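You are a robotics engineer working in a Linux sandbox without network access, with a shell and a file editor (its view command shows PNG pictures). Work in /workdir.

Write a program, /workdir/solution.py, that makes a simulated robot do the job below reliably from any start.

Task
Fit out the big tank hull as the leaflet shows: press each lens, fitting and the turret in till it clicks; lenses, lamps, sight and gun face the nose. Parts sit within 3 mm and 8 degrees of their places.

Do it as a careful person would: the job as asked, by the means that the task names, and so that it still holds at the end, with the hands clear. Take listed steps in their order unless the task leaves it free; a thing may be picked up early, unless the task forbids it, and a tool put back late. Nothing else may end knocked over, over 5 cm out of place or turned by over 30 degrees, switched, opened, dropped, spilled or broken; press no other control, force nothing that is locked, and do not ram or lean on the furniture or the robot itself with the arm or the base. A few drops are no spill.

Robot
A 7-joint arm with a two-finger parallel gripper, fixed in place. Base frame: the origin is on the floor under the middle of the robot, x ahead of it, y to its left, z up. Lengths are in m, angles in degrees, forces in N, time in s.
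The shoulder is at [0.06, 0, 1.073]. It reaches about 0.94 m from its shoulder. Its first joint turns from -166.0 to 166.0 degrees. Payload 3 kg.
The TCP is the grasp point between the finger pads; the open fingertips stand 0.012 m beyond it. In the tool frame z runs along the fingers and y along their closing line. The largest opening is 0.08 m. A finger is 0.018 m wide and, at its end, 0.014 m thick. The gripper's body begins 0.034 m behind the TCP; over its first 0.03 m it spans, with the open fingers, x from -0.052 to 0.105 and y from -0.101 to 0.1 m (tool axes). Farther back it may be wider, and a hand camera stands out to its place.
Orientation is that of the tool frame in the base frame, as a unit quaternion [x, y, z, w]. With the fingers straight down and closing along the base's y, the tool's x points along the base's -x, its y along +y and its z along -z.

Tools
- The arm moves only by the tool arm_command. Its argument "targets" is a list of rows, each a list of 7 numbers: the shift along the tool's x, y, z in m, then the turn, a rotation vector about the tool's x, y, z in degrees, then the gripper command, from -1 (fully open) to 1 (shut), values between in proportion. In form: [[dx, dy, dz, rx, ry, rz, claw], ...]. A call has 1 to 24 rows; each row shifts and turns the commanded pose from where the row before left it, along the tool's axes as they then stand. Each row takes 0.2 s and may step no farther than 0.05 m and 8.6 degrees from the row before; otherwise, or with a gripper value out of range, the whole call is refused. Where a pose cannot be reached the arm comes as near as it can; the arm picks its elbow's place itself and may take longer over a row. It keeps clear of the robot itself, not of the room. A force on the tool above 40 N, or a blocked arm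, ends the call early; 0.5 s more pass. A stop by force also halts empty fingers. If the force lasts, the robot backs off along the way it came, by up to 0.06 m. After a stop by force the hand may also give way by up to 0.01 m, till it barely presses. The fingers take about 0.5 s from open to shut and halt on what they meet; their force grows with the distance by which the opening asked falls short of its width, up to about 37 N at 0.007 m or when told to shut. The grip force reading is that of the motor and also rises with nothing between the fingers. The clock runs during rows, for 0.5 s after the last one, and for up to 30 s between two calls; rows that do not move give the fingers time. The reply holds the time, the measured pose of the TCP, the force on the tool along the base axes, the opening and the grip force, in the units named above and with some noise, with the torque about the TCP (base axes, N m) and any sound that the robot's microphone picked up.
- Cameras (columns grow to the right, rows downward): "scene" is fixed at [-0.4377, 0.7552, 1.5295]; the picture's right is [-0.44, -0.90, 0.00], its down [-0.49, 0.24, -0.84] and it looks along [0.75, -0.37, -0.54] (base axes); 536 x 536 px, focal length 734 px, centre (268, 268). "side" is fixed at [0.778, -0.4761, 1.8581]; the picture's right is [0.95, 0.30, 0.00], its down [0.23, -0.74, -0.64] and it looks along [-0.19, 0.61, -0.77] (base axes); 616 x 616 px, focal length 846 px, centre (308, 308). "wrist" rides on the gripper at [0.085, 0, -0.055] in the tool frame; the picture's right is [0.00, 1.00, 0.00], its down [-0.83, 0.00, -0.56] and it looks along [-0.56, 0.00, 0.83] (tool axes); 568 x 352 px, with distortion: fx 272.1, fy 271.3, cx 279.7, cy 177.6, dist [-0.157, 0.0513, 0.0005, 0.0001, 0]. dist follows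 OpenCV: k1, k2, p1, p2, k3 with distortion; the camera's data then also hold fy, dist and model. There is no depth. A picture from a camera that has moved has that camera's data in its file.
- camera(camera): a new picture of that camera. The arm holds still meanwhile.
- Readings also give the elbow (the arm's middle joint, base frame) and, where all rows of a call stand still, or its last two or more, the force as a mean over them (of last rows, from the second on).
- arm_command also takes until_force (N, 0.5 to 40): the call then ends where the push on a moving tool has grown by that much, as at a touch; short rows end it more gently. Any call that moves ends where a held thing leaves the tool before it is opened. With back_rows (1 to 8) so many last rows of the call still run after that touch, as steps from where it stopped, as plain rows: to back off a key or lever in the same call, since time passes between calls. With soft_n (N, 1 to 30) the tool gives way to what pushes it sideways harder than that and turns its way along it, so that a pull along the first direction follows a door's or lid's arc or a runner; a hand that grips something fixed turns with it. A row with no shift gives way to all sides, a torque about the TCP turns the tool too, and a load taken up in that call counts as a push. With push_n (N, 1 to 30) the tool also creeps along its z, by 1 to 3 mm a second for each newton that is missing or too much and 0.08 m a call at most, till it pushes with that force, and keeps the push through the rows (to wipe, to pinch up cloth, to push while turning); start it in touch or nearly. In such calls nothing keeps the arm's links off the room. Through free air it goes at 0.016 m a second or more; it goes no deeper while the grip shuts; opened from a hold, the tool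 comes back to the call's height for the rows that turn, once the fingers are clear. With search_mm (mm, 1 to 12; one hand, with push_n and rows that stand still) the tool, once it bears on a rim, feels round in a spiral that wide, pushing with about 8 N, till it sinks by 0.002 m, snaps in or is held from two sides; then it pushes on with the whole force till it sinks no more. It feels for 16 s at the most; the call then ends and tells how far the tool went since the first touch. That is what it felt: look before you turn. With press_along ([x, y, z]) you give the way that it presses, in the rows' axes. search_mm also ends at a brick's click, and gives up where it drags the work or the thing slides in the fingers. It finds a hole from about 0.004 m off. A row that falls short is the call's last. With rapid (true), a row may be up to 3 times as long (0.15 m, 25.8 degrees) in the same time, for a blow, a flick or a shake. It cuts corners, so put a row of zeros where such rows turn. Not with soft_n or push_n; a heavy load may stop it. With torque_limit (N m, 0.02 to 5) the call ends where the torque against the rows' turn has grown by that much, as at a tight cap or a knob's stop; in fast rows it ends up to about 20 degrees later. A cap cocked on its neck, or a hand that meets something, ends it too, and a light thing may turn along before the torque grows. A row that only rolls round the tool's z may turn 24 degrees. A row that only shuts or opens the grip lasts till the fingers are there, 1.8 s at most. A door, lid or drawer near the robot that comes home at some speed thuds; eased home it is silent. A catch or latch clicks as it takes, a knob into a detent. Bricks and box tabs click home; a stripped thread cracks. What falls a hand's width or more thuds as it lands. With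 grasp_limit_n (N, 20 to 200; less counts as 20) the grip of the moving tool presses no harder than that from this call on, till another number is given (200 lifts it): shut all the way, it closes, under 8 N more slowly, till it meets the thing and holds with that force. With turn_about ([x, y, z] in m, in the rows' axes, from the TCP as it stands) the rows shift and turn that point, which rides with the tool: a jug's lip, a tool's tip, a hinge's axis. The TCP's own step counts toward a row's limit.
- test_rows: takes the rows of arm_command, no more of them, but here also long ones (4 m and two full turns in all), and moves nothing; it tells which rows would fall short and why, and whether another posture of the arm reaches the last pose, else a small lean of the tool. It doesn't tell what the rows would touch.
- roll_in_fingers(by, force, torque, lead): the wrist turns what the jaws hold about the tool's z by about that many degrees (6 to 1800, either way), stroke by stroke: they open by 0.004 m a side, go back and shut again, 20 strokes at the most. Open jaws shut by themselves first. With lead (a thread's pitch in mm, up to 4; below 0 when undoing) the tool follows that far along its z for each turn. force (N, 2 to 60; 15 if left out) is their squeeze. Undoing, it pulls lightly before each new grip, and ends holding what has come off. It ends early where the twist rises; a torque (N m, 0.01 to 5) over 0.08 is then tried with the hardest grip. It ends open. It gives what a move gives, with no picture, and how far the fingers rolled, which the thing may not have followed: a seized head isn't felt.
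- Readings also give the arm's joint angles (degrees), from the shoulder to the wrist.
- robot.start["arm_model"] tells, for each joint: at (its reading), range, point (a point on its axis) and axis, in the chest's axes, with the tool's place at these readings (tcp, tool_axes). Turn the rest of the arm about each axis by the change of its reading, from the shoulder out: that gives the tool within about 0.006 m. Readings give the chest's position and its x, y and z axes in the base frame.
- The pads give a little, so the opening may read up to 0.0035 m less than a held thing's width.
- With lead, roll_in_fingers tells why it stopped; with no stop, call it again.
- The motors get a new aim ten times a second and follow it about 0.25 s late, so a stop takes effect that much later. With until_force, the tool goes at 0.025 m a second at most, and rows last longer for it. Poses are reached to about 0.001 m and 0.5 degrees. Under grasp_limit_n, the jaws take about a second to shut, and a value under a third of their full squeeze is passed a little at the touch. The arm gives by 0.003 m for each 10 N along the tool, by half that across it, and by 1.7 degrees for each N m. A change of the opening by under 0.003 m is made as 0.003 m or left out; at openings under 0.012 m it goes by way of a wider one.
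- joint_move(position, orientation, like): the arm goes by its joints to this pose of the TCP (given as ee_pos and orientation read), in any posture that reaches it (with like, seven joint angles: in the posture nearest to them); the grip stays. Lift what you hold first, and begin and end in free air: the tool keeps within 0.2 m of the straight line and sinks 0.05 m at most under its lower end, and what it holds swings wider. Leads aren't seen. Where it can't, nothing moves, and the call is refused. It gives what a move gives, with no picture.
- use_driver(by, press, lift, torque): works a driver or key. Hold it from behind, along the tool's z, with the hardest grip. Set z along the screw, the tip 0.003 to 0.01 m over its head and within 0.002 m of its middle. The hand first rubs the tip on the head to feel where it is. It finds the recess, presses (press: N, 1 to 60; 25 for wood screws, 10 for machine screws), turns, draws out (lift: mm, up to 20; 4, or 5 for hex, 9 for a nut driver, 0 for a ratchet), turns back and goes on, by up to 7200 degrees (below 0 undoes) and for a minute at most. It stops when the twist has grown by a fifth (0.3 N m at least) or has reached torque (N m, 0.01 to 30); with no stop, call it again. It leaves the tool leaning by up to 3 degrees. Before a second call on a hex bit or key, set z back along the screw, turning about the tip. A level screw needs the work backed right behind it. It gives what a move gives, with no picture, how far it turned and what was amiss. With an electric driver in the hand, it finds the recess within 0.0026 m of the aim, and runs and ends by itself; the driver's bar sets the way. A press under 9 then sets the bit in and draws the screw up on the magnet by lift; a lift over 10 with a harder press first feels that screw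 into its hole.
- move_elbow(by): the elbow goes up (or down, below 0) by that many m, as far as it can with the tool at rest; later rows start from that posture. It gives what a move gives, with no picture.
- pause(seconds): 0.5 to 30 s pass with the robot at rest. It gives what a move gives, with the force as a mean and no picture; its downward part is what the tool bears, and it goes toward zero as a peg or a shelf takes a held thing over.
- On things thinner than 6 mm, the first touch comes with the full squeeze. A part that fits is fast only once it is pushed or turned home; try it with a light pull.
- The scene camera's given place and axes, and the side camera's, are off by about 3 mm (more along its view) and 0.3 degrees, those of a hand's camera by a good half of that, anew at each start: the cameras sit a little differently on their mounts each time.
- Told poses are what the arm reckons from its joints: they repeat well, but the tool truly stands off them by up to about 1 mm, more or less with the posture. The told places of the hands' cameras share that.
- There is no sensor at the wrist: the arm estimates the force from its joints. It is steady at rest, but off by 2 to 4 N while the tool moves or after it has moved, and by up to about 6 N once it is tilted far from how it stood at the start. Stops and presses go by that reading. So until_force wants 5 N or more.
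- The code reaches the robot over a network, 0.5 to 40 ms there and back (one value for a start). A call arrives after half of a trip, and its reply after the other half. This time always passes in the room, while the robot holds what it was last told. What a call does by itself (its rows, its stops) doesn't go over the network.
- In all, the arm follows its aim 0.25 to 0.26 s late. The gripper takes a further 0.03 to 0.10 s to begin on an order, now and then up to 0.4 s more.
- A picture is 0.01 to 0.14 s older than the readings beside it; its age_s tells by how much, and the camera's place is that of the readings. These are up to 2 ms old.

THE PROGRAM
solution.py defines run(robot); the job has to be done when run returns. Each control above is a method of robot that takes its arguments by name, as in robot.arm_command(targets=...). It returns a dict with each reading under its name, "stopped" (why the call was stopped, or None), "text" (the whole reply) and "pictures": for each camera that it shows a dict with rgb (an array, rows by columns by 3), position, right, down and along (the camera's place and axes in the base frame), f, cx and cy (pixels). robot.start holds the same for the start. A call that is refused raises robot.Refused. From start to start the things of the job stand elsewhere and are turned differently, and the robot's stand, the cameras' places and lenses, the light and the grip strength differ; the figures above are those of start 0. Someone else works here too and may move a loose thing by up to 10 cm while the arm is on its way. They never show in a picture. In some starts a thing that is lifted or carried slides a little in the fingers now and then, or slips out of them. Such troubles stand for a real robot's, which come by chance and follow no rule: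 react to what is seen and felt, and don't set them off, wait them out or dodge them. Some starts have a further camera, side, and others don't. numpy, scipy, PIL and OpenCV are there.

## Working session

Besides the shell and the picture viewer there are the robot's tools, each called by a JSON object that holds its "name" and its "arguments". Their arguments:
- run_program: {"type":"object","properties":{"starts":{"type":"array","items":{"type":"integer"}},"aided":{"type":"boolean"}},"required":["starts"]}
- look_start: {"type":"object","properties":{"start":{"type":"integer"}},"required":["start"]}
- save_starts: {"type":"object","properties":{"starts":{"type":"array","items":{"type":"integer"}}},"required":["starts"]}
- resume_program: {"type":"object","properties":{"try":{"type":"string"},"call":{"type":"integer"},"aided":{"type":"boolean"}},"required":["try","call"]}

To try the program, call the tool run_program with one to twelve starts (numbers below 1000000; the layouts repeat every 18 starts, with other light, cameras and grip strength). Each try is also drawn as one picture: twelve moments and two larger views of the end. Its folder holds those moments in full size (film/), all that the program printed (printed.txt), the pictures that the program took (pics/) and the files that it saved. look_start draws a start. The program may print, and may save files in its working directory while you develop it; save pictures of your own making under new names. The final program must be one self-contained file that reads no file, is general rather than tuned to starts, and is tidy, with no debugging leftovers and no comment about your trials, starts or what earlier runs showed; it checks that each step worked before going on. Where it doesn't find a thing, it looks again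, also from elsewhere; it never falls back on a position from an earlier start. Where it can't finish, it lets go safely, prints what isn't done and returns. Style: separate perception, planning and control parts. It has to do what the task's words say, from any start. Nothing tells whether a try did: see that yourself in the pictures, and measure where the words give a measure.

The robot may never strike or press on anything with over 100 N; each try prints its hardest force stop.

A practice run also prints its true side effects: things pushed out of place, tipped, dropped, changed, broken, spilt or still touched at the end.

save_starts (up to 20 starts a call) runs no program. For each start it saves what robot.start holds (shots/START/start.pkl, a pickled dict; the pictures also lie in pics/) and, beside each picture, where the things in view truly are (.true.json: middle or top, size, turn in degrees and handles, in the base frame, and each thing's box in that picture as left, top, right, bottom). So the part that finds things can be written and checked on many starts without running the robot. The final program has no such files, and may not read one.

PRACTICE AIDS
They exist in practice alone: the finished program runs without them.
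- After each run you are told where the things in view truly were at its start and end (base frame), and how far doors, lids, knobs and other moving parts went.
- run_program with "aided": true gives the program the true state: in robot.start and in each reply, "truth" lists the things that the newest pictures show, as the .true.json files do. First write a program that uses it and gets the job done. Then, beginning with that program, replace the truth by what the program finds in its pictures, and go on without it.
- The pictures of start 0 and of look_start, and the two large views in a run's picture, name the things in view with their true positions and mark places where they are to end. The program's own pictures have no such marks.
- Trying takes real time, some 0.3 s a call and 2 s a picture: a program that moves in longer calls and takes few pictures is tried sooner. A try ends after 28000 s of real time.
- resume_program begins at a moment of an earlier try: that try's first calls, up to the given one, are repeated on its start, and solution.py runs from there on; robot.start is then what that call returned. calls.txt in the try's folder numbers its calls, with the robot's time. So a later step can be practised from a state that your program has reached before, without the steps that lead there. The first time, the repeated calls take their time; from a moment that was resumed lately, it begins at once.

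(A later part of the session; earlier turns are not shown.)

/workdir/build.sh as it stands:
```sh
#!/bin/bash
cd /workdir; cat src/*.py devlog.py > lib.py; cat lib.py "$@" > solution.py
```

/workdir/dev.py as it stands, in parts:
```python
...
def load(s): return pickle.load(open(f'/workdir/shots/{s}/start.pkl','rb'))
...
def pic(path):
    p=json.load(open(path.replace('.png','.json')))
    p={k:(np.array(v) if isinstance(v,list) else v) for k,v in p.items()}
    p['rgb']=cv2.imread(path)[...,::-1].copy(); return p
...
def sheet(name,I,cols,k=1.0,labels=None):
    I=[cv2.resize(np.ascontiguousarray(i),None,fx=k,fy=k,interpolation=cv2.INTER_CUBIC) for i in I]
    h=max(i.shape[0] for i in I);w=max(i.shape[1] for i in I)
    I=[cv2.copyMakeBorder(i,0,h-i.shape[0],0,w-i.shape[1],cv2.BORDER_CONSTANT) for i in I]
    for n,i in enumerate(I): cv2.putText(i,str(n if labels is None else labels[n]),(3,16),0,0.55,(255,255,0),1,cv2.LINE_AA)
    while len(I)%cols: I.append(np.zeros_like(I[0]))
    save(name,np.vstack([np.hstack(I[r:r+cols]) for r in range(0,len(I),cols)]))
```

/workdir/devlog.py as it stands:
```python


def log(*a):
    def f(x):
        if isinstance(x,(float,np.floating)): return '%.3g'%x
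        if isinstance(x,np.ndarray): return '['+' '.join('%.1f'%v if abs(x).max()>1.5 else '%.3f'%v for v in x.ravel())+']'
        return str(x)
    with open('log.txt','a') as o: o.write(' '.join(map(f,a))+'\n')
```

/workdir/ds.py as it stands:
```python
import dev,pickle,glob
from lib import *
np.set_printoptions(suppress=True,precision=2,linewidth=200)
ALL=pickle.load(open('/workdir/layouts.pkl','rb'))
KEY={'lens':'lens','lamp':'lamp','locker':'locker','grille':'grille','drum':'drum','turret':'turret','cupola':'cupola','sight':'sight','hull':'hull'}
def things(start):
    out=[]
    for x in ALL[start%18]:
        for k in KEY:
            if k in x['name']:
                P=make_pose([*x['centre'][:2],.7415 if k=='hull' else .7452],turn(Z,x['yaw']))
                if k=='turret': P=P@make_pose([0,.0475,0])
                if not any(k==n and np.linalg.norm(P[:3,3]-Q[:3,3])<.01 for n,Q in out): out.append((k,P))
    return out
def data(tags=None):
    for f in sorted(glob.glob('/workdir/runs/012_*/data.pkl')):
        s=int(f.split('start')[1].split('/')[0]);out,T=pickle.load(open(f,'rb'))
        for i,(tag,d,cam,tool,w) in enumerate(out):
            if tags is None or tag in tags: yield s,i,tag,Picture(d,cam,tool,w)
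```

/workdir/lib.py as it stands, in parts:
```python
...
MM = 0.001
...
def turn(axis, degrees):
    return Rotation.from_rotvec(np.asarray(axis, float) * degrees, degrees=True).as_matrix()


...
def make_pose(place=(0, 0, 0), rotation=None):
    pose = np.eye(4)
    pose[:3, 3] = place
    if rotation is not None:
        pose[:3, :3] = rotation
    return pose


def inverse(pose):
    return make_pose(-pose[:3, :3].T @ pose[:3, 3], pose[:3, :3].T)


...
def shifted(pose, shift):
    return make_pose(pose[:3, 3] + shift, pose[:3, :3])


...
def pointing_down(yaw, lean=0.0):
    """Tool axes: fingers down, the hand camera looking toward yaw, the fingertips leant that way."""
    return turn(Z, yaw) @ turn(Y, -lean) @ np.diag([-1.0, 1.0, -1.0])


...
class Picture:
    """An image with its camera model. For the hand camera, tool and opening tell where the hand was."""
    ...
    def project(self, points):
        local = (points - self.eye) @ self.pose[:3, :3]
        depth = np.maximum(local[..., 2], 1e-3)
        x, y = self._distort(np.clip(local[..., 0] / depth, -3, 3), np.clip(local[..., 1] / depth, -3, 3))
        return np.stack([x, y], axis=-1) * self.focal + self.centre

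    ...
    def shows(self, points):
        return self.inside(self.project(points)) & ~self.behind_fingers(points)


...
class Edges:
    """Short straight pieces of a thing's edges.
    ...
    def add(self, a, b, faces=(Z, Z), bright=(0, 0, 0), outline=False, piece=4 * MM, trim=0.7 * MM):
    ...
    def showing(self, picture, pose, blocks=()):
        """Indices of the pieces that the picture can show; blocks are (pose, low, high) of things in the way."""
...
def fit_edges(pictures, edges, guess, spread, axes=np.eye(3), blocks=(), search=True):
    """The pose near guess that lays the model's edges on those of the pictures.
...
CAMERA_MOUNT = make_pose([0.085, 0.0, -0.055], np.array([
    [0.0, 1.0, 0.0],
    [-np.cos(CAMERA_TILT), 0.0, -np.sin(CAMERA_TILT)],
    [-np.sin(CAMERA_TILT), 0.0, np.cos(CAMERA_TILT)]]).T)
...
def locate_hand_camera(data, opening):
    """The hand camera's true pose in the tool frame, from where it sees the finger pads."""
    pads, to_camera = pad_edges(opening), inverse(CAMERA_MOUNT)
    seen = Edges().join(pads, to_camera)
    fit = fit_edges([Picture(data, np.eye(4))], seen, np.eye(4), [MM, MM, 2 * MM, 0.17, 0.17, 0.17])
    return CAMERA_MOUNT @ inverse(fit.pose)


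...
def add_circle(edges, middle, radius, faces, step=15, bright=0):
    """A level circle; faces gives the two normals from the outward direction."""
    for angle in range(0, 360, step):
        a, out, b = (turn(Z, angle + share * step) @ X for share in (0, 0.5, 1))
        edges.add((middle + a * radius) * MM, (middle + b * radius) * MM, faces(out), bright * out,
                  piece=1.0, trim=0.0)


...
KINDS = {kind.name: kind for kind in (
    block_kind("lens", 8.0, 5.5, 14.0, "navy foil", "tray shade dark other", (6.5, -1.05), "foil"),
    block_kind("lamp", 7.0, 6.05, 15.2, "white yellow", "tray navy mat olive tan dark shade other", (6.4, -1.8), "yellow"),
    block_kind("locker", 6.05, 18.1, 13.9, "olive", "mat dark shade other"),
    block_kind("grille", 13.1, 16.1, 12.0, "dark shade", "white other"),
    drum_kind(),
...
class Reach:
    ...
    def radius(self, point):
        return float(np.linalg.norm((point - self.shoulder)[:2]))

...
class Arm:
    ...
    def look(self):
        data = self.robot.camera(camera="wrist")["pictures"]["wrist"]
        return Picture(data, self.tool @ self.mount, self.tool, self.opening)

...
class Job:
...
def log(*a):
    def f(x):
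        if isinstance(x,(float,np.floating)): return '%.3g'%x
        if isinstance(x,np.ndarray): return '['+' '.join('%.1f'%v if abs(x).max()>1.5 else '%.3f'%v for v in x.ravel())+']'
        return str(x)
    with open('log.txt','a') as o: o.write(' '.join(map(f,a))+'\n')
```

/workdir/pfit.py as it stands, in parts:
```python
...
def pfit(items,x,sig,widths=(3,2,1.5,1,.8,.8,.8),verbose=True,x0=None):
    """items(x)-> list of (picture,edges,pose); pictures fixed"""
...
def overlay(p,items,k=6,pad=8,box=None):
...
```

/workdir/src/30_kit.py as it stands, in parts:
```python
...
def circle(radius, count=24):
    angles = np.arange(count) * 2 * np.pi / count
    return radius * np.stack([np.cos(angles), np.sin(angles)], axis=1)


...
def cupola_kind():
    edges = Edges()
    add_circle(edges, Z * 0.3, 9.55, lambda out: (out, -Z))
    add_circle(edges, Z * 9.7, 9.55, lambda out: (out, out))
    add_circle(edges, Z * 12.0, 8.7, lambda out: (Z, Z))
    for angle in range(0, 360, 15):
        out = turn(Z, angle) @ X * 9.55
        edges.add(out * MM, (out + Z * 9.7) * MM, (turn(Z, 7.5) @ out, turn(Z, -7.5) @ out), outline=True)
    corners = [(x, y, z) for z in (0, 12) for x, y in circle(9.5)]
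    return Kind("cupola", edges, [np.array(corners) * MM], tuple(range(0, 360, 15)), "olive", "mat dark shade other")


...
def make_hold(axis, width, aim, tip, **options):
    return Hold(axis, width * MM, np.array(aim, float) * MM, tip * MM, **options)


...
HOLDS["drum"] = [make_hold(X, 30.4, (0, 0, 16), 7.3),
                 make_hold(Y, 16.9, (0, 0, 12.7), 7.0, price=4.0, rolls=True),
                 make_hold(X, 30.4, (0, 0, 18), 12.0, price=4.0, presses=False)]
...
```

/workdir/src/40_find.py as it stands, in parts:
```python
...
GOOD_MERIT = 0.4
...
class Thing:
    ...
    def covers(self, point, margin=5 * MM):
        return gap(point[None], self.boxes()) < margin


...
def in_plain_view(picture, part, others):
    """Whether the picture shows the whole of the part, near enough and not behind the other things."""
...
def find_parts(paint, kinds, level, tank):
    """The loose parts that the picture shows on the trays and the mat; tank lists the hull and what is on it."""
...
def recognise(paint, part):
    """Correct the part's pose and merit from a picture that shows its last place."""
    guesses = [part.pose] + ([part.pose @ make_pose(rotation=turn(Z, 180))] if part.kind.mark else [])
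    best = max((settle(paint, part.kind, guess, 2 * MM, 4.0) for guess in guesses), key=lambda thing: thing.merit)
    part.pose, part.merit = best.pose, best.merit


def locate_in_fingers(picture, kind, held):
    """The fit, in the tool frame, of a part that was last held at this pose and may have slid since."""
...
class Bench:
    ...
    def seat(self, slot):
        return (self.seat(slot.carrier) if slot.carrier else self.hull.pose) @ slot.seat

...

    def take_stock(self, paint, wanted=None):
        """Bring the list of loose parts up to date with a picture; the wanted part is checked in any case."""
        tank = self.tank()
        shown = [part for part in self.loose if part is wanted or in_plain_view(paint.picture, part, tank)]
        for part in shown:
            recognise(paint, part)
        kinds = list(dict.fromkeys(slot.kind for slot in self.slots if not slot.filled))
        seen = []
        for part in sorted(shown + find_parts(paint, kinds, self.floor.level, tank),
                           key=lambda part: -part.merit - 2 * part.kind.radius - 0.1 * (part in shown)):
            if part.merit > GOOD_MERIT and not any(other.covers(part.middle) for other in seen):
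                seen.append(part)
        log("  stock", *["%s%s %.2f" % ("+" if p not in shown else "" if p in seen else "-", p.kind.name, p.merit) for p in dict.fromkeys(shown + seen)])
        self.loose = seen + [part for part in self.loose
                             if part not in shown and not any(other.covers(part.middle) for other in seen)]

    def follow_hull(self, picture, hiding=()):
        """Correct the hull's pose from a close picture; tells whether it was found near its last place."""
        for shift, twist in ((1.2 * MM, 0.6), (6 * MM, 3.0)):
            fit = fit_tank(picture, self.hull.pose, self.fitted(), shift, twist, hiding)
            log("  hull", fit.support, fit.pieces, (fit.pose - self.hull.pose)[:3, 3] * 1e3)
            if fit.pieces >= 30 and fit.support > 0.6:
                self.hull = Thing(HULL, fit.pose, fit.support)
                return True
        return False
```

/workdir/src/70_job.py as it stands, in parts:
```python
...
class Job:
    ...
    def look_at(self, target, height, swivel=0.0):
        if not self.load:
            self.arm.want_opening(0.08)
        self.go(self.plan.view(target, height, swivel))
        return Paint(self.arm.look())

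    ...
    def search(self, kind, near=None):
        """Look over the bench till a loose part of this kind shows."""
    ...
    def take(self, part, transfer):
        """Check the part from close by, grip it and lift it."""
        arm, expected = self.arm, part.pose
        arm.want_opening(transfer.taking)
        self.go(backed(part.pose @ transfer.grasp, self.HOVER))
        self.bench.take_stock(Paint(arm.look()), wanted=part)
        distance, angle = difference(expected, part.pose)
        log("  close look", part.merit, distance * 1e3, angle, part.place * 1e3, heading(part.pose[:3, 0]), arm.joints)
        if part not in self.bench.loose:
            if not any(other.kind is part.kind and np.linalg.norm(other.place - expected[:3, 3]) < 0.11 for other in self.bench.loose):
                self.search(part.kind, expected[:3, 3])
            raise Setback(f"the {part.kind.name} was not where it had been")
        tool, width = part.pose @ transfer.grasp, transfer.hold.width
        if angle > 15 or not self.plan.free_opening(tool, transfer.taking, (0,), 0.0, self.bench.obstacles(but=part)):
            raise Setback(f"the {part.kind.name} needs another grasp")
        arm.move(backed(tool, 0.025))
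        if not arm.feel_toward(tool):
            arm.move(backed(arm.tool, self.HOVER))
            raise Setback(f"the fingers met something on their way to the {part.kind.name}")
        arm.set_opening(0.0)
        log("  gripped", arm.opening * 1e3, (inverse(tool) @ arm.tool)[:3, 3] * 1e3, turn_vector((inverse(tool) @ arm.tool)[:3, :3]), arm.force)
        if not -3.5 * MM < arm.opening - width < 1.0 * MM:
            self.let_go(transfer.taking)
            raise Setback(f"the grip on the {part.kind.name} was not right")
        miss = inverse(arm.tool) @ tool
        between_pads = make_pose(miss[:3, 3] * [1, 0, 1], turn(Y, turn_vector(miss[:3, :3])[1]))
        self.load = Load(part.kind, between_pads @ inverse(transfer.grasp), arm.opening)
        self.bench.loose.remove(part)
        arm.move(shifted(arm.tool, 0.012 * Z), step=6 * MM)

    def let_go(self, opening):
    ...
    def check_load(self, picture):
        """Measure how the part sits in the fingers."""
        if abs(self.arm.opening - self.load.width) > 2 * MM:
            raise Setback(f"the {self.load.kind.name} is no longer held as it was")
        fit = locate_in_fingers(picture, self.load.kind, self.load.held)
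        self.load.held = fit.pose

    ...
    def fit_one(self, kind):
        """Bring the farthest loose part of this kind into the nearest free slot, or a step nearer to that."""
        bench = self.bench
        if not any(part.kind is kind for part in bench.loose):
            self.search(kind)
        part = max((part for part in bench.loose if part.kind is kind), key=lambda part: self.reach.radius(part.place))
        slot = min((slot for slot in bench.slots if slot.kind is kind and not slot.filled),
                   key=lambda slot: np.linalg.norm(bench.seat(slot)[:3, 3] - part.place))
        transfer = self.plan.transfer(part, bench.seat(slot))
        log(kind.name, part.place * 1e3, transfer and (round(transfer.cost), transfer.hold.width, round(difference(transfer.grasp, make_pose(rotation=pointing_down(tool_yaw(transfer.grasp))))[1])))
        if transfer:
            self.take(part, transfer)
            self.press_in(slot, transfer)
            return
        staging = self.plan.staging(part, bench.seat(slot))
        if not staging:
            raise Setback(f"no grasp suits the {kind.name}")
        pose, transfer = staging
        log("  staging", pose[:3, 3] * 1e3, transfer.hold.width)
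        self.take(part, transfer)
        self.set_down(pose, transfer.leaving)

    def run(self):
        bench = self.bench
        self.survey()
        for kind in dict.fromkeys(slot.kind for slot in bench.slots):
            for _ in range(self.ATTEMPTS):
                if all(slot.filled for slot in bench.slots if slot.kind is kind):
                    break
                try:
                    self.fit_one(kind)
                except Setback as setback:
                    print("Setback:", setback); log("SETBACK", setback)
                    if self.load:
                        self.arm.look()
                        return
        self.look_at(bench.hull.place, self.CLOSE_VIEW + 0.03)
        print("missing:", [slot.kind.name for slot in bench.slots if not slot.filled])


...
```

View /workdir/v/a.png

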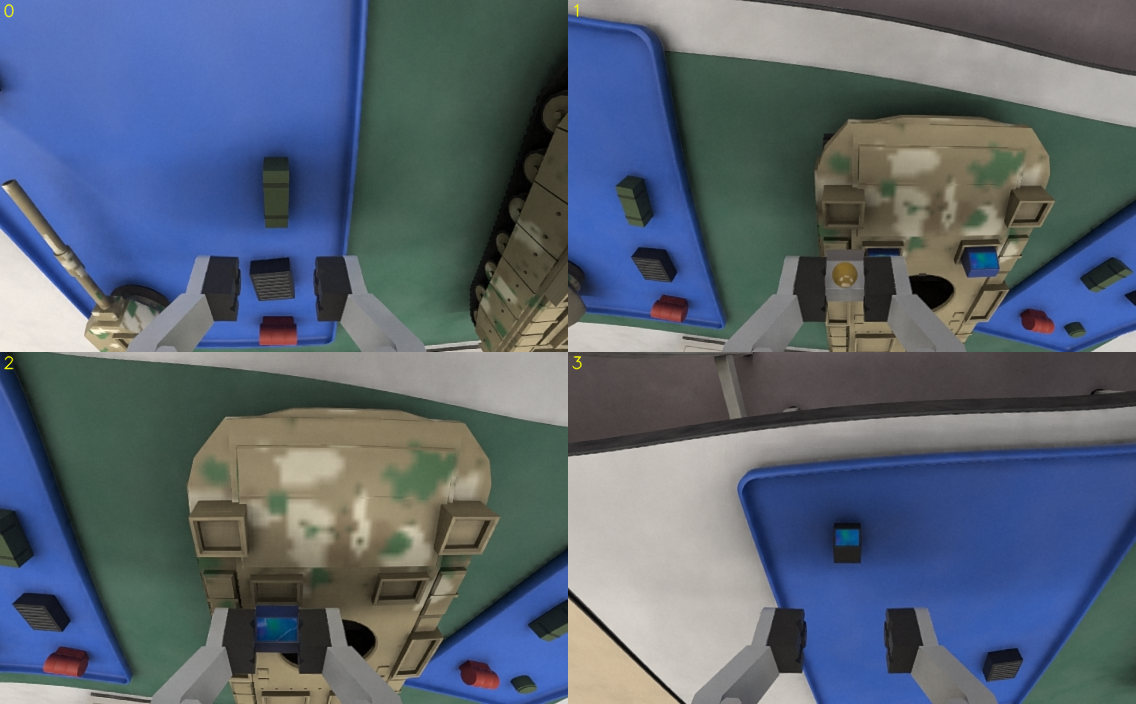

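```bash
cd /workdir && cat > rp.py <<'EOF'
from pfit import *
def rpic(run,i,opening=.08):
    d=glob.glob(f'/workdir/runs/{run}*')[0]
    M=locate_hand_camera(dev.pic(d+'/pics/000_wrist.png'),.08)
    w=dev.pic(d+'/pics/%03d_wrist.png'%i);T=Picture(w).pose@inverse(CAMERA_MOUNT)
    return Picture(w,T@M,T,opening)
EOF
python3 - <<'EOF'
import sys;sys.path.insert(0,'/workdir')
from rp import *
k=KINDS['cupola'];I=[]
p=rpic('014',256,.035);P=make_pose([.4706,.6202,.7453]);f=fit_edges([p],k.edges,P,[.002,.002,.0002,0,0,0]);print(f.support,f.pose[:3,3])
I+=[overlay(p,[(k.edges,f.pose)],8),overlay(p,[(Edges(),f.pose)],8,box=None) if 0 else None]
m=p.project(f.pose[:3,3]+Z*.006).astype(int);I[-1]=cv2.resize(p.rgb[m[1]-28:m[1]+28,m[0]-28:m[0]+28].astype(np.uint8),None,fx=8,fy=8,interpolation=cv2.INTER_CUBIC)
p=rpic('014',262,.018);H=p.tool@inverse(make_pose([0,0,.014],pointing_down(0)));print(k.edges.showing(p,H).size)
m=p.project(H[:3,3]+Z*.006).astype(int);box=[m[0]-36,m[1]-36,m[0]+36,m[1]+36]
I+=[overlay(p,[(k.edges,H)],6,box=box),cv2.resize(p.rgb[box[1]:box[3],box[0]:box[2]].astype(np.uint8),None,fx=6,fy=6,interpolation=cv2.INTER_CUBIC)]
dev.sheet('a',[np.clip(i*1.8,0,255).astype(np.uint8) for i in I],2)
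EOF
```

```text
0.7916666666666666 [0.47 0.62 0.75]
32
```

View /workdir/v/a.png

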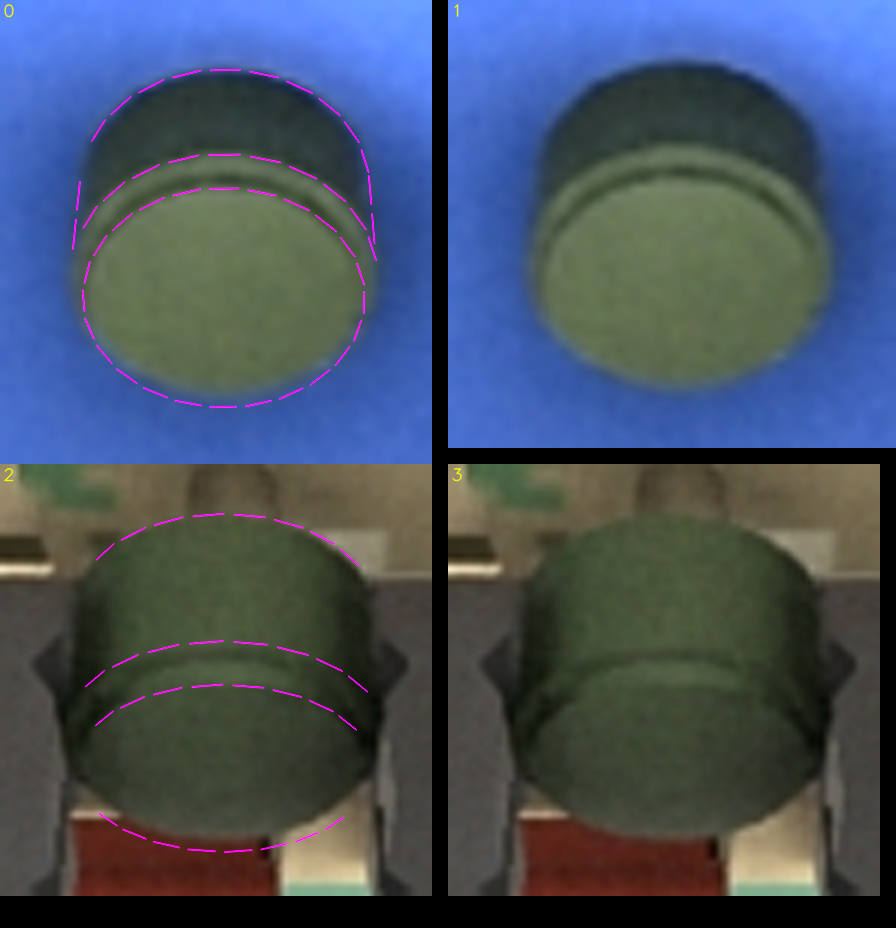

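```bash
cd /workdir && python3 - <<'EOF'
import sys;sys.path.insert(0,'/workdir')
from rp import *
import ds
def cup(r0,h0,r1,h1,z0=0.3):
    e=Edges()
    add_circle(e, Z * z0, r0, lambda out: (out, -Z))
    add_circle(e, Z * h0, r0, lambda out: (out, out))
    add_circle(e, Z * h1, r1, lambda out: (Z, Z))
    for angle in range(0, 360, 15):
        out = turn(Z, angle) @ X * r0
        e.add(out * MM, (out + Z * h0) * MM, (turn(Z, 7.5) @ out, turn(Z, -7.5) @ out), outline=True,piece=5*MM)
    return e
obs=[(rpic('014',256,.035),make_pose([.4706,.6202,.7453])),(rpic('014',203,.033),make_pose([.4706,.6202,.7453]))]
for s,i,tag,p in ds.data():
    P=[P for k,P in ds.things(s) if k=='cupola'][0]
    if p.shows(P[:3,3][None]).all() and np.linalg.norm(p.eye-P[:3,3])<.22: obs.append((p,P))
e0=cup(9.55,9.7,8.1,11.3)
obs=[(p,fit_edges([p],e0,P,[.002,.002,.0001,0,0,0]).pose) for p,P in obs];print(len(obs))
def items(x):
    e=cup(*x[:4]);return [(p,e,shifted(P,[x[4+2*i]*MM,x[5+2*i]*MM,0])) for i,(p,P) in enumerate(obs)]
x,s=pfit(items,[9.55,9.7,8.1,11.3]+[0]*2*len(obs),[.5,1,1,1]+[1]*2*len(obs),widths=(1.5,1,.8,.8,.8));print(x[:4],s[:4])
it=items(x);dev.sheet('a',[np.clip(overlay(p,[(e,P)],8)*1.8,0,255).astype(np.uint8) for p,e,P in it[:3]],3)
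print([round(fit_edges([p],e,P,[.002,.002,.0001,0,0,0]).support,2) for p,e,P in it])
EOF
```

```text
14
n 688 med 0.121 inl 0.89
[ 9.53  9.44  8.27 11.54] [0.03 0.07 0.02 0.08]
[0.92, 0.96, 0.96, 0.84, 0.88, 0.88, 0.9, 0.85, 0.92, 0.86, 0.88, 0.9, 0.92, 0.88]
```

View /workdir/v/a.png

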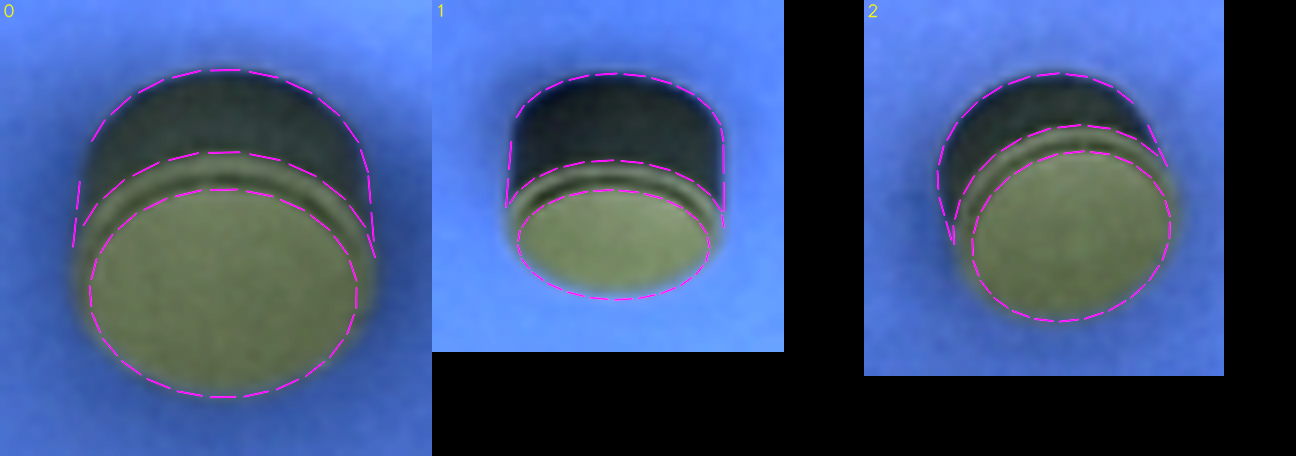

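```bash
cd /workdir && python3 - <<'EOF'
p='src/30_kit.py';s=open(p).read()
s=s.replace("add_circle(edges, Z * 9.7, 9.55,","add_circle(edges, Z * 9.45, 9.55,").replace("add_circle(edges, Z * 12.0, 8.7,","add_circle(edges, Z * 11.55, 8.27,").replace("(out + Z * 9.7) * MM","(out + Z * 9.45) * MM")
s=s.replace("corners = [(x, y, z) for z in (0, 12) for x, y in circle(9.5)]","corners = [(x, y, z) for z, radius in ((0, 9.5), (9.5, 9.5), (11.5, 8.3)) for x, y in circle(radius)]")
s=s.replace("make_hold(Y, 16.9, (0, 0, 12.7), 7.0,","make_hold(Y, 16.9, (0, 0, 12.7), 8.0,")
open(p,'w').write(s)
p='src/40_find.py';s=open(p).read()
a=s.index('    def take_stock');b=s.index('    def follow_hull')
s=s[:a]+'''    def take_stock(self, paint, wanted=None):
        """Bring the list of loose parts up to date with a picture; the wanted part is checked in any case."""
        tank = self.tank()
        shown = [part for part in self.loose if part is wanted or in_plain_view(paint.picture, part, tank)]
        unseen = [part for part in self.loose if part not in shown]
        for part in shown:
            recognise(paint, part)
        kinds = list(dict.fromkeys(slot.kind for slot in self.slots if not slot.filled))
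        found = [part for part in find_parts(paint, kinds, self.floor.level, tank) if part.merit > GOOD_MERIT]
        self.loose = []
        for part in sorted([part for part in shown if part.merit > 0.7 * GOOD_MERIT] + unseen + found,
                           key=lambda part: -part.merit - 4 * part.kind.radius - 0.1 * (part in shown)):
            if not any(other.covers(part.middle) or part.covers(other.middle) for other in self.loose):
                self.loose.append(part)
        log("  stock", *["%s%s %.2f" % ("+" if p in found else "" if p in self.loose else "-", p.kind.name, p.merit) for p in dict.fromkeys(shown + unseen + self.loose) if p in shown or p in found or p not in self.loose])

    def candidates(self, kind):
        """The surest loose parts of this kind, no more than there are free slots for."""
        parts = sorted((part for part in self.loose if part.kind is kind), key=lambda part: -part.merit)
        return parts[:len(self.free_slots(kind))]

    def free_slots(self, kind):
        return [slot for slot in self.slots if slot.kind is kind and not slot.filled]

'''+s[b:]
open(p,'w').write(s)
p='src/70_job.py';s=open(p).read()
s=s.replace('''        if not any(part.kind is kind for part in bench.loose):
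            self.search(kind)
        part = max((part for part in bench.loose if part.kind is kind), key=lambda part: self.reach.radius(part.place))
        slot = min((slot for slot in bench.slots if slot.kind is kind and not slot.filled),
                   key=lambda slot: np.linalg.norm(bench.seat(slot)[:3, 3] - part.place))
''','''        if not bench.candidates(kind):
            self.search(kind)
        part = max(bench.candidates(kind), key=lambda part: self.reach.radius(part.place))
        slot = min(bench.free_slots(kind), key=lambda slot: np.linalg.norm(bench.seat(slot)[:3, 3] - part.place))
''')
s=s.replace('''        if not staging:
            raise''','''        if not staging:
            bench.take_stock(self.look_at(part.place, self.CLOSE_VIEW), wanted=part)
            raise''')
s=s.replace("if all(slot.filled for slot in bench.slots if slot.kind is kind):","if not bench.free_slots(kind):")
s=s.replace('''        self.bench.loose.remove(part)
''','''        self.bench.loose.remove(part)
        locate_in_fingers(arm.look(), part.kind, self.load.held)
''')
s=s.replace('''        fit = locate_in_fingers(picture, self.load.kind, self.load.held)
''','''        fit = locate_in_fingers(picture, self.load.kind, self.load.held); log("  opening", self.arm.opening * 1e3)
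''')
open(p,'w').write(s)
EOF
./build.sh
```

```text
(no output)
```

{"name": "run_program", "arguments": {"starts": [37,38,41,43,46]}}

```text
start 37: the program ran to its end; ended at 282 s after 276 calls; force stops 1, the hardest at 40 N; side effects: big hull is still touched; big drum is still touched; picture: runs/015_start37/film.png
truly, at the start (base frame, m): big tank hull middle [0.606, 0.281, 0.769], turned 131.0 degrees; foil lens block middle [0.457, 0.378, 0.752], turned -45.0 degrees; foil lens block middle [0.647, 0.105, 0.752], turned -48.0 degrees; model headlamp middle [0.408, 0.434, 0.753], turned -57.0 degrees; model headlamp middle [0.691, 0.065, 0.753], turned -32.0 degrees; big stowage locker middle [0.517, 0.431, 0.752], turned -46.0 degrees; big stowage locker middle [0.69, 0.161, 0.752], turned -46.0 degrees; engine grille middle [0.461, 0.495, 0.752], turned -54.0 degrees; engine grille middle [0.746, 0.211, 0.752], turned -38.0 degrees; model fuel drum middle [0.578, 0.491, 0.756], turned -43.0 degrees; model fuel drum middle [0.792, 0.26, 0.756], turned -47.0 degrees; big gun turret middle [0.82, 0.127, 0.767], turned -42.0 degrees; foil gun sight middle [0.738, 0.02, 0.753], turned -47.0 degrees; round cupola middle [0.525, 0.551, 0.751], turned -49.0 degrees
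truly, at the end (base frame, m): big tank hull middle [0.606, 0.281, 0.769], turned 130.0 degrees; foil lens block middle [0.634, 0.339, 0.8], turned 131.0 degrees; foil lens block middle [0.667, 0.299, 0.8], turned 130.0 degrees; model headlamp middle [0.642, 0.372, 0.8], turned 130.0 degrees; model headlamp middle [0.702, 0.302, 0.8], turned 130.0 degrees; big stowage locker middle [0.575, 0.321, 0.801], turned -50.0 degrees; big stowage locker middle [0.64, 0.244, 0.801], turned -50.0 degrees; engine grille middle [0.548, 0.261, 0.8], turned -50.0 degrees; engine grille middle [0.576, 0.227, 0.8], turned -50.0 degrees; model fuel drum middle [0.578, 0.491, 0.756], turned -43.0 degrees; model fuel drum middle [0.542, 0.199, 0.8], turned -49.0 degrees; big gun turret middle [0.82, 0.127, 0.767], turned -42.0 degrees; foil gun sight middle [0.738, 0.02, 0.753], turned -47.0 degrees; round cupola middle [0.525, 0.551, 0.751], turned -49.0 degrees; blue kitting tray middle [0.765, 0.14, 0.747], turned -42.0 degrees; blue kitting tray middle [0.491, 0.468, 0.747], turned -49.0 degrees
Setback: the drum did not click in

start 38: the program ran to its end; ended at 242 s after 267 calls; force stops 0; side effects: big drum is still touched; picture: runs/015_start38/film.png
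truly, at the start (base frame, m): big tank hull middle [0.26, 0.603, 0.769], turned 10.0 degrees; foil lens block middle [0.071, 0.523, 0.752], turned 5.0 degrees; foil lens block middle [0.46, 0.489, 0.752], turned 0.0 degrees; model headlamp middle [-0.004, 0.521, 0.753], turned -7.0 degrees; model headlamp middle [0.52, 0.495, 0.753], turned 16.0 degrees; big stowage locker middle [0.069, 0.603, 0.752], turned 4.0 degrees; big stowage locker middle [0.448, 0.558, 0.752], turned 2.0 degrees; engine grille middle [-0.016, 0.601, 0.752], turned -4.0 degrees; engine grille middle [0.449, 0.633, 0.752], turned 10.0 degrees; model fuel drum middle [0.062, 0.688, 0.756], turned 7.0 degrees; model fuel drum middle [0.444, 0.701, 0.756], turned 1.0 degrees; big gun turret middle [0.562, 0.631, 0.767], turned 6.0 degrees; foil gun sight middle [0.585, 0.498, 0.753], turned 1.0 degrees; round cupola middle [-0.018, 0.686, 0.751], turned 1.0 degrees; blue kitting tray middle [0.024, 0.607, 0.747], turned 1.0 degrees
truly, at the end (base frame, m): big tank hull middle [0.257, 0.611, 0.769], turned 8.0 degrees; foil lens block middle [0.239, 0.55, 0.8], turned 7.0 degrees; foil lens block middle [0.291, 0.557, 0.8], turned 8.0 degrees; model headlamp middle [0.223, 0.52, 0.8], turned 8.0 degrees; model headlamp middle [0.314, 0.532, 0.8], turned 8.0 degrees; big stowage locker middle [0.207, 0.602, 0.801], turned 8.0 degrees; big stowage locker middle [0.307, 0.616, 0.801], turned 8.0 degrees; engine grille middle [0.227, 0.666, 0.8], turned 8.0 degrees; engine grille middle [0.271, 0.672, 0.799], turned 8.0 degrees; model fuel drum middle [0.062, 0.688, 0.756], turned 7.0 degrees; model fuel drum middle [0.264, 0.717, 0.799], turned 9.0 degrees; big gun turret middle [0.562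, 0.631, 0.767], turned 6.0 degrees; foil gun sight middle [0.585, 0.498, 0.753], turned 1.0 degrees; round cupola middle [-0.018, 0.686, 0.751], turned 1.0 degrees; leaflet middle [0.235, 0.857, 0.883], turned 2.0 degrees; blue kitting tray middle [0.024, 0.607, 0.747], turned 1.0 degrees
Setback: the drum did not click in

start 41: the program ran to its end; ended at 273 s after 306 calls; force stops 3, the hardest at 40 N; side effects: big hull is still touched; big drum is still touched; picture: runs/015_start41/film.png
truly, at the start (base frame, m): big tank hull middle [0.321, 0.624, 0.769], turned 5.0 degrees; foil lens block middle [0.163, 0.49, 0.752], turned 13.0 degrees; foil lens block middle [0.493, 0.509, 0.752], turned -13.0 degrees; model headlamp middle [0.089, 0.478, 0.753], turned 1.0 degrees; model headlamp middle [0.553, 0.502, 0.753], turned 3.0 degrees; big stowage locker middle [0.15, 0.569, 0.752], turned 12.0 degrees; big stowage locker middle [0.496, 0.579, 0.752], turned -11.0 degrees; engine grille middle [0.066, 0.555, 0.752], turned 4.0 degrees; engine grille middle [0.513, 0.653, 0.752], turned -3.0 degrees; model fuel drum middle [0.131, 0.652, 0.756], turned 15.0 degrees; model fuel drum middle [0.523, 0.72, 0.756], turned -12.0 degrees; big gun turret middle [0.623, 0.627, 0.767], turned -7.0 degrees; foil gun sight middle [0.617, 0.491, 0.753], turned -12.0 degrees; round cupola middle [0.052, 0.639, 0.751], turned 9.0 degrees; blue kitting tray middle [0.104, 0.567, 0.747], turned 9.0 degrees
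truly, at the end (base frame, m): big tank hull middle [0.321, 0.627, 0.769], turned 4.0 degrees; foil lens block middle [0.3, 0.568, 0.8], turned 4.0 degrees; foil lens block middle [0.352, 0.572, 0.8], turned 4.0 degrees; model headlamp middle [0.282, 0.538, 0.8], turned 5.0 degrees; model headlamp middle [0.374, 0.545, 0.8], turned 5.0 degrees; big stowage locker middle [0.271, 0.621, 0.801], turned 4.0 degrees; big stowage locker middle [0.371, 0.629, 0.801], turned 4.0 degrees; engine grille middle [0.295, 0.684, 0.8], turned 4.0 degrees; engine grille middle [0.338, 0.687, 0.8], turned 4.0 degrees; model fuel drum middle [0.131, 0.652, 0.756], turned 15.0 degrees; model fuel drum middle [0.335, 0.735, 0.801], turned 5.0 degrees; big gun turret middle [0.623, 0.627, 0.767], turned -7.0 degrees; foil gun sight middle [0.617, 0.491, 0.753], turned -12.0 degrees; round cupola middle [0.052, 0.639, 0.751], turned 9.0 degrees; leaflet middle [0.297, 0.865, 0.883], turned 2.0 degrees; blue kitting tray middle [0.57, 0.606, 0.747], turned -7.0 degrees
Setback: the drum did not click in

start 43: the program ran to its end; ended at 95 s after 101 calls; force stops 2, the hardest at 40 N; side effects: big lens is still touched; picture: runs/015_start43/film.png
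truly, at the start (base frame, m): big tank hull middle [0.654, 0.384, 0.769], turned -51.0 degrees; foil lens block middle [0.454, 0.45, 0.752], turned -24.0 degrees; foil lens block middle [0.718, 0.153, 0.752], turned -52.0 degrees; model headlamp middle [0.388, 0.485, 0.753], turned -36.0 degrees; model headlamp middle [0.76, 0.109, 0.753], turned -36.0 degrees; big stowage locker middle [0.492, 0.52, 0.752], turned -25.0 degrees; big stowage locker middle [0.765, 0.205, 0.752], turned -50.0 degrees; engine grille middle [0.417, 0.56, 0.752], turned -33.0 degrees; engine grille middle [0.825, 0.251, 0.752], turned -42.0 degrees; model fuel drum middle [0.527, 0.598, 0.756], turned -22.0 degrees; model fuel drum middle [0.875, 0.297, 0.756], turned -51.0 degrees; big gun turret middle [0.893, 0.162, 0.767], turned -46.0 degrees; foil gun sight middle [0.803, 0.061, 0.753], turned -51.0 degrees; round cupola middle [0.457, 0.635, 0.751], turned -28.0 degrees
truly, at the end (base frame, m): big tank hull middle [0.655, 0.385, 0.769], turned -51.0 degrees; foil lens block middle [0.593, 0.369, 0.802], turned -52.0 degrees; foil lens block middle [0.625, 0.328, 0.8], turned -52.0 degrees; model headlamp middle [0.388, 0.485, 0.753], turned -36.0 degrees; model headlamp middle [0.76, 0.109, 0.753], turned -36.0 degrees; big stowage locker middle [0.492, 0.52, 0.752], turned -25.0 degrees; big stowage locker middle [0.765, 0.205, 0.752], turned -50.0 degrees; engine grille middle [0.417, 0.56, 0.752], turned -33.0 degrees; engine grille middle [0.825, 0.251, 0.752], turned -42.0 degrees; model fuel drum middle [0.527, 0.598, 0.756], turned -22.0 degrees; model fuel drum middle [0.875, 0.297, 0.756], turned -51.0 degrees; big gun turret middle [0.893, 0.162, 0.767], turned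 -46.0 degrees; foil gun sight middle [0.803, 0.061, 0.753], turned -51.0 degrees; round cupola middle [0.457, 0.635, 0.751], turned -28.0 degrees; blue kitting tray middle [0.455, 0.546, 0.747], turned -28.0 degrees; leaflet middle [0.824, 0.545, 0.883], turned -47.0 degrees
Setback: the lens did not click in

start 46: the program ran to its end; ended at 149 s after 147 calls; force stops 0; side effects: big hull is still touched; big lens is still touched; picture: runs/015_start46/film.png
truly, at the start (base frame, m): big tank hull middle [0.669, 0.305, 0.769], turned 149.0 degrees; foil lens block middle [0.463, 0.387, 0.752], turned -35.0 degrees; foil lens block middle [0.7, 0.066, 0.752], turned -51.0 degrees; model headlamp middle [0.405, 0.434, 0.753], turned -47.0 degrees; model headlamp middle [0.742, 0.023, 0.753], turned -35.0 degrees; big stowage locker middle [0.513, 0.449, 0.752], turned -36.0 degrees; big stowage locker middle [0.746, 0.119, 0.752], turned -49.0 degrees; engine grille middle [0.447, 0.503, 0.752], turned -44.0 degrees; engine grille middle [0.804, 0.166, 0.752], turned -41.0 degrees; model fuel drum middle [0.563, 0.519, 0.756], turned -33.0 degrees; model fuel drum middle [0.854, 0.213, 0.756], turned -50.0 degrees; big gun turret middle [0.874, 0.078, 0.767], turned -45.0 degrees; foil gun sight middle [0.786, -0.025, 0.753], turned -50.0 degrees; round cupola middle [0.501, 0.569, 0.751], turned -39.0 degrees
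truly, at the end (base frame, m): big tank hull middle [0.669, 0.306, 0.769], turned 149.0 degrees; foil lens block middle [0.677, 0.368, 0.8], turned 148.0 degrees; foil lens block middle [0.722, 0.342, 0.802], turned 149.0 degrees; model headlamp middle [0.405, 0.434, 0.753], turned -47.0 degrees; model headlamp middle [0.742, 0.023, 0.753], turned -35.0 degrees; big stowage locker middle [0.513, 0.449, 0.752], turned -36.0 degrees; big stowage locker middle [0.746, 0.119, 0.752], turned -49.0 degrees; engine grille middle [0.447, 0.503, 0.752], turned -44.0 degrees; engine grille middle [0.804, 0.166, 0.752], turned -41.0 degrees; model fuel drum middle [0.563, 0.519, 0.756], turned -33.0 degrees; model fuel drum middle [0.854, 0.213, 0.756], turned -50.0 degrees; big gun turret middle [0.874, 0.078, 0.767], turned -45.0 degrees; foil gun sight middle [0.786, -0.025, 0.753], turned -50.0 degrees; round cupola middle [0.501, 0.569, 0.751], turned -39.0 degrees; leaflet middle [0.826, 0.472, 0.883], turned -45.0 degrees; blue kitting tray middle [0.481, 0.481, 0.747], turned -39.0 degrees
Setback: the lens was not where it had been
Setback: the lens was not where it had been
Setback: the lens did not click in
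```

```bash
cd /workdir && for s in 43 38; do echo == $s; awk '/^[a-z]/{buf=""} {buf=buf"\n"$0} /did not click/{print buf}' runs/015_start$s/log.txt | cut -c1-130 | head -42; done
```

```text
== 43

lens [453.9 448.7 744.0] (0, np.float64(0.016), 0)
  stock locker 0.77 lamp 0.75 lens 0.61
  close look 0.61 1.31 0.287 [454.3 450.0 744.0] -24.2 [59.3 31.9 -10.3 116.5 9.7 32.3 -23.8]
  gripped 15.1 [0.275 0.161 0.234] [0.255 0.028 0.266] [1.200 0.100 0.500]
  inhand 1 10 [-0.006 -0.000 -0.050] [-0.002 0.069 0.001] 1 10 [0.402 -0.000 -0.259] [-0.008 0.590 0.007]
  inhand 0.8 10 [0.055 -0.000 -0.082] [-0.010 -0.060 0.009] 1 10 [2.0 0.0 -1.3] [-0.0 3.6 0.0]
  opening 15.1
  hull 0.876 225 [-0.157 0.246 0.028]
  lined up 1.72 3.82 [49.9 36.6 -16.3 104.4 14.9 41.0 -13.8]
    p 1.6 [-0.3 0.2 -2.0] [-2.6 0.0 0.0] 15.1
    p 3.2 [-0.1 -0.1 -3.2] [-1.9 -0.1 1.1] 15.1
    p 4.8 [-0.1 -0.1 -3.4] [-3.7 -0.8 4.8] 15.1
    p 6.4 [-0.1 -0.2 -3.4] [-4.7 -1.4 7.2] 15.1
    p 8 [0.0 -0.2 -3.5] [-6.0 -2.5 11.1] 15.1
    p 9.6 [0.0 -0.2 -3.5] [-6.9 -3.1 13.0] 15.1
    p 11.2 [0.0 -0.3 -3.5] [-8.3 -4.2 17.0] 15.1
    p 12.8 [-0.2 -1.4 -5.1] [-9.9 -6.7 18.3] 15.1
    p 14.4 [-0.1 -1.4 -5.1] [-11.3 -7.5 21.9] 15.1
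    p 16 [-0.1 -1.4 -5.1] [-12.2 -8.1 24.0] 15.1
    p 17.6 [-0.2 -1.4 -5.2] [-10.8 -7.3 26.9] 15.1
    p 19.2 [-0.2 -1.4 -5.2] [-11.6 -7.7 29.0] 15.1
  ! stopped in row 1: the force on the tool passed its limit at 40 N (the readings are from after the stop); the commanded pose is
  pressed False [0.9 -0.1 1.6]
  inhand 1 10 [-0.151 -0.000 -0.080] [-0.018 0.060 0.016] 1 10 [-0.631 -0.000 0.216] [-0.014 -0.493 0.012]
  opening 15.1
  hull 0.821 212 [0.357 -0.240 0.245]
  lined up 0.348 0.151 [50.7 35.8 -16.6 107.7 16.9 34.8 -15.0]
    p 1.6 [0.000 -0.200 -1.300] [0.200 -0.200 -0.200] 15.1
    p 3.2 [0.0 -0.5 -3.6] [0.700 -0.100 0.000] 15.1
    p 4.8 [-0.1 -0.5 -4.6] [1.400 1.300 -0.400] 15.1
    p 6.4 [0.0 -0.4 -4.9] [0.4 1.1 3.2] 15.1
    p 8 [0.0 -0.4 -4.9] [-0.5 0.0 5.6] 15.1
    p 9.6 [0.0 -0.5 -5.0] [-1.8 -0.7 9.5] 15.1
    p 11.2 [0.0 -0.5 -5.0] [-2.5 -1.6 11.5] 15.1
    p 12.8 [0.0 -0.5 -5.1] [-4.0 -2.5 15.2] 15.1
    p 14.4 [0.0 -0.5 -5.1] [-5.4 -3.4 19.1] 15.1
    p 16 [0.0 -0.5 -5.1] [-6.3 -4.0 21.3] 15.1
    p 17.6 [0.0 -0.5 -5.1] [-7.7 -5.0 25.0] 15.1
    p 19.2 [0.0 -0.5 -5.1] [-8.3 -5.4 27.2] 15.1
    p 20.8 [0.0 -0.5 -5.1] [-9.8 -6.5 31.1] 15.1
  ! stopped in row 1: the force on the tool passed its limit at 40 N (the readings are from after the stop); the commanded pose is
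== 38

drum [445.0 700.3 746.4] (6, 0.0304, 14)
  stock drum 0.87 +cupola 0.47
  close look 0.866 0.78 0.0586 [444.2 700.5 746.3] 0.622 [48.8 58.1 15.4 72.0 -7.6 39.7 -29.8]
  gripped 29.4 [-0.061 0.436 1.119] [-0.311 0.110 0.170] [0.400 -0.100 0.100]
  inhand 0.6 20 [0.080 0.000 -0.199] [0.026 -0.079 -0.017] 0.708 24 [1.187 0.003 -0.985] [0.037 -0.889 -0.020]
  inhand 0.45 20 [-0.039 0.000 -0.254] [0.046 -0.008 -0.029] 0.667 24 [1.227 0.002 -1.142] [0.054 -1.136 -0.039]
  opening 29.4
  hull 0.82 233 [-0.427 0.359 -0.353]
  lined up 2.59 1.21 [57.4 46.0 18.3 91.6 -11.2 32.2 -22.4]
    p 1.6 [-0.100 0.000 0.000] [-0.3 -0.3 1.9] 29.4
    p 3.2 [0.000 0.000 -0.100] [-0.5 -1.7 5.9] 29.4
    p 4.79 [0.000 0.100 -0.100] [-0.2 -3.0 7.3] 29.4
    p 6.38 [0.100 0.100 -0.200] [-0.6 -4.6 11.0] 29.4
    p 7.97 [0.100 0.000 -0.200] [-0.9 -5.4 12.7] 29.4
    p 9.56 [0.5 -1.3 -2.1] [-1.4 -11.0 12.0] 29.4
    p 11.1 [0.4 -1.2 -2.1] [-2.2 -15.6 16.0] 29.4
    p 12.7 [0.4 -1.0 -2.2] [-2.5 -16.1 17.4] 29.4
    p 14.3 [0.3 -0.2 -2.1] [-3.0 -16.5 20.7] 29.4
    p 15.9 [0.3 -0.2 -2.1] [-3.3 -15.9 22.3] 29.4
    p 17.5 [0.2 0.3 -2.3] [-3.9 -16.8 25.3] 29.4
    p 19.1 [0.2 1.0 -2.6] [-4.4 -17.1 26.4] 29.4
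    p 20.7 [0.1 1.8 -3.2] [-4.8 -15.9 29.5] 29.4
    p 22.3 [-0.1 2.6 -3.1] [-5.8 -15.0 30.9] 29.4
    p 23.9 [-0.1 2.6 -3.1] [-4.3 -13.9 32.0] 29.4
    eased [0.3 0.1 -1.8] [-1.8 -11.6 5.7]
  pressed False [-0.2 0.1 2.4]
  inhand 0.625 24 [0.103 0.008 -0.050] [0.030 -0.056 -0.022] 0.583 24 [0.200 0.000 -0.119] [0.027 0.010 -0.023]
  opening 29.4
  hull 0.788 217 [-0.8 1.5 0.2]
  lined up 1.71 0.446 [58.7 47.1 17.2 89.5 -9.6 33.8 -23.0]
    p 1.6 [0.100 -0.700 -1.500] [0.5 -2.0 0.1] 29.4
    p 3.2 [0.1 -0.6 -2.0] [-0.3 -4.0 2.0] 29.4
    p 4.8 [0.1 -0.7 -2.2] [-0.7 -5.4 5.2] 29.4
    p 6.39 [0.1 -0.7 -2.2] [-1.1 -6.4 7.2] 29.4
    p 7.98 [0.1 -0.7 -2.2] [-1.4 -7.9 10.3] 29.4
    p 9.57 [0.1 -0.7 -2.2] [-1.6 -8.8 12.3] 29.4
    p 11.2 [0.1 -0.7 -2.2] [-2.2 -10.3 15.4] 29.4
    p 12.8 [0.1 -0.6 -2.3] [-3.0 -12.5 19.6] 29.4
    p 14.3 [0.1 -0.5 -2.3] [-3.1 -12.3 20.6] 29.4
    p 15.9 [-0.2 0.3 -2.8] [-3.6 -13.4 23.0] 29.4
    p 17.5 [-0.1 1.1 -3.0] [-4.0 -14.2 25.4] 29.4
```

```bash
cd /workdir && grep -v "^    " runs/015_start46/log.txt | cut -c1-150 | sed -n 1,48p | grep -v "inhand\|opening"; for s in 37 38 41; do grep -E "^floor|^[a-z]+ \[|pressed" runs/015_start$s/log.txt | awk '{if($1=="pressed") printf " %s %s %s %s |", $2,$3,$4,$5; else if ($1=="floor") printf "%s", $2; else printf " %s",$1}'; echo; done
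```

```text
seek hull 0.911 [0.669 0.306 0.741] 149
floor 741 [0.826 0.094 0.741] [0.484 0.487 0.741]
  stock +drum 0.87 +grille 0.81 +lamp 0.81 +locker 0.78 +lens 0.75 +sight 0.70
  stock drum 0.85 grille 0.86 +turret 0.83
  stock +drum 0.90 +grille 0.84 +locker 0.75 +lamp 0.78 +lens 0.73 +cupola 0.64
  stock drum 0.85 cupola 0.80
lens [699.4 66.1 745.2] None
  staging [699.4 66.1 745.2] 0.016
  stock grille 0.79 lamp 0.76 locker 0.79 lens 0.52 sight 0.65
  close look 0.517 0.388 1.06 [699.7 66.3 745.2] -50.7 [-2.8 38.1 9.2 104.7 -8.9 37.9 -27.3]
  gripped 15 [0.189 0.146 0.468] [0.254 -0.031 0.032] [0.8 1.9 2.1]
  ! stopped in row 10: the force on the tool changed by as much as was asked; the commanded pose now lies on the row's line, as far along as the tool 
lens [699.4 66.1 745.2] (4, np.float64(0.016), 0)
  stock locker 0.89 lamp 0.82 lens 0.91
  close look 0.905 0.868 0.0294 [698.8 66.7 745.2] -96.7 [-25.8 44.0 34.3 103.8 -34.8 43.4 -146.1]
  gripped 15 [0.148 0.064 0.092] [-0.128 -0.222 0.026] [0.2 2.7 1.1]
  hull 0.818 165 [0.130 0.021 0.303]
  lined up 2.41 2.94 [17.0 53.8 14.5 74.9 -14.9 52.7 -24.5]
  pressed False [0.9 1.1 3.9]
  hull 0.78 159 [0.183 -0.061 0.087]
  lined up 2.21 1.4 [15.7 53.1 15.3 77.6 -13.9 48.4 -24.5]
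  ! None snap
  ! None pop
  pressed True [0.871 0.646 0.979]
lens [462.9 387.2 745.2] (8, np.float64(0.016), 0)
  stock lamp 0.71 -lens 0.00 -locker 0.75 +locker 0.87 +lens 0.64
  close look 0 0.586 0.02 [463.4 386.9 745.2] -34 [-6.2 40.8 48.8 121.4 -49.4 40.3 -159.7]
SETBACK the lens was not where it had been
lens [421.6 398.3 745.2] (7, np.float64(0.016), 0)
  stock lamp 0.75 -lens 0.07 +lens 0.41
  close look 0.07 4.28 2.81 [425.0 395.6 745.2] -38.3 [-4.3 38.3 49.5 125.9 -49.8 38.1 -153.5]
SETBACK the lens was not where it had been
lens [413.7 406.6 745.1] (7, np.float64(0.016), 0)
  stock lamp 0.83 lens 0.71
  close look 0.712 5.95 1.45 [410.0 402.0 745.2] -35.1 [-3.2 38.9 49.8 125.3 -49.8 38.7 -154.2]
  gripped 15 [-0.470 0.338 -0.096] [-0.309 0.098 0.013] [0.000 0.800 0.300]
  hull 0.772 202 [0.628 -0.020 -0.373]
742 lens True [0.478 -0.116 0.333] | lens True [0.7 0.8 -1.7] | lamp True [0.036 0.259 -0.345] | lamp True [0.132 -0.330 0.186] | locker True [0.378 -0.141 0.047] | locker True [0.177 -0.040 0.162] | grille False [-0.490 -0.026 0.697] | True [0.773 -0.716 -1.087] | grille True [0.345 0.263 -0.563] | drum False [0.2 0.7 1.9] | False [0.2 0.0 2.3] | False [-0.4 -1.0 4.0] |
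743 lens True [0.033 0.340 0.850] | lens True [-0.298 0.115 -0.202] | lamp True [-0.100 -0.220 0.745] | lamp True [0.005 -0.539 0.105] | locker True [0.120 -0.356 0.187] | locker True [-0.362 -0.542 0.696] | grille True [-0.487 0.406 -0.374] | grille True [-0.564 1.243 -0.987] | drum False [-0.2 0.1 2.4] | False [0.6 -0.1 2.8] | False [1.0 3.4 3.1] |
742 lens False [-1.1 2.0 4.1] | True [0.390 -0.626 1.092] | lens True [-0.056 -0.126 0.008] | lamp True [0.203 -0.370 0.007] | lamp True [-0.230 0.020 -0.475] | locker True [-0.084 0.236 -0.092] | locker True [0.004 -0.109 0.367] | grille False [0.516 0.990 -0.237] | True [0.042 0.537 -0.327] | grille True [-0.229 0.440 -0.374] | drum False [1.2 2.9 3.2] | False [0.1 4.8 2.7] | False [0.6 5.0 2.1] |
```

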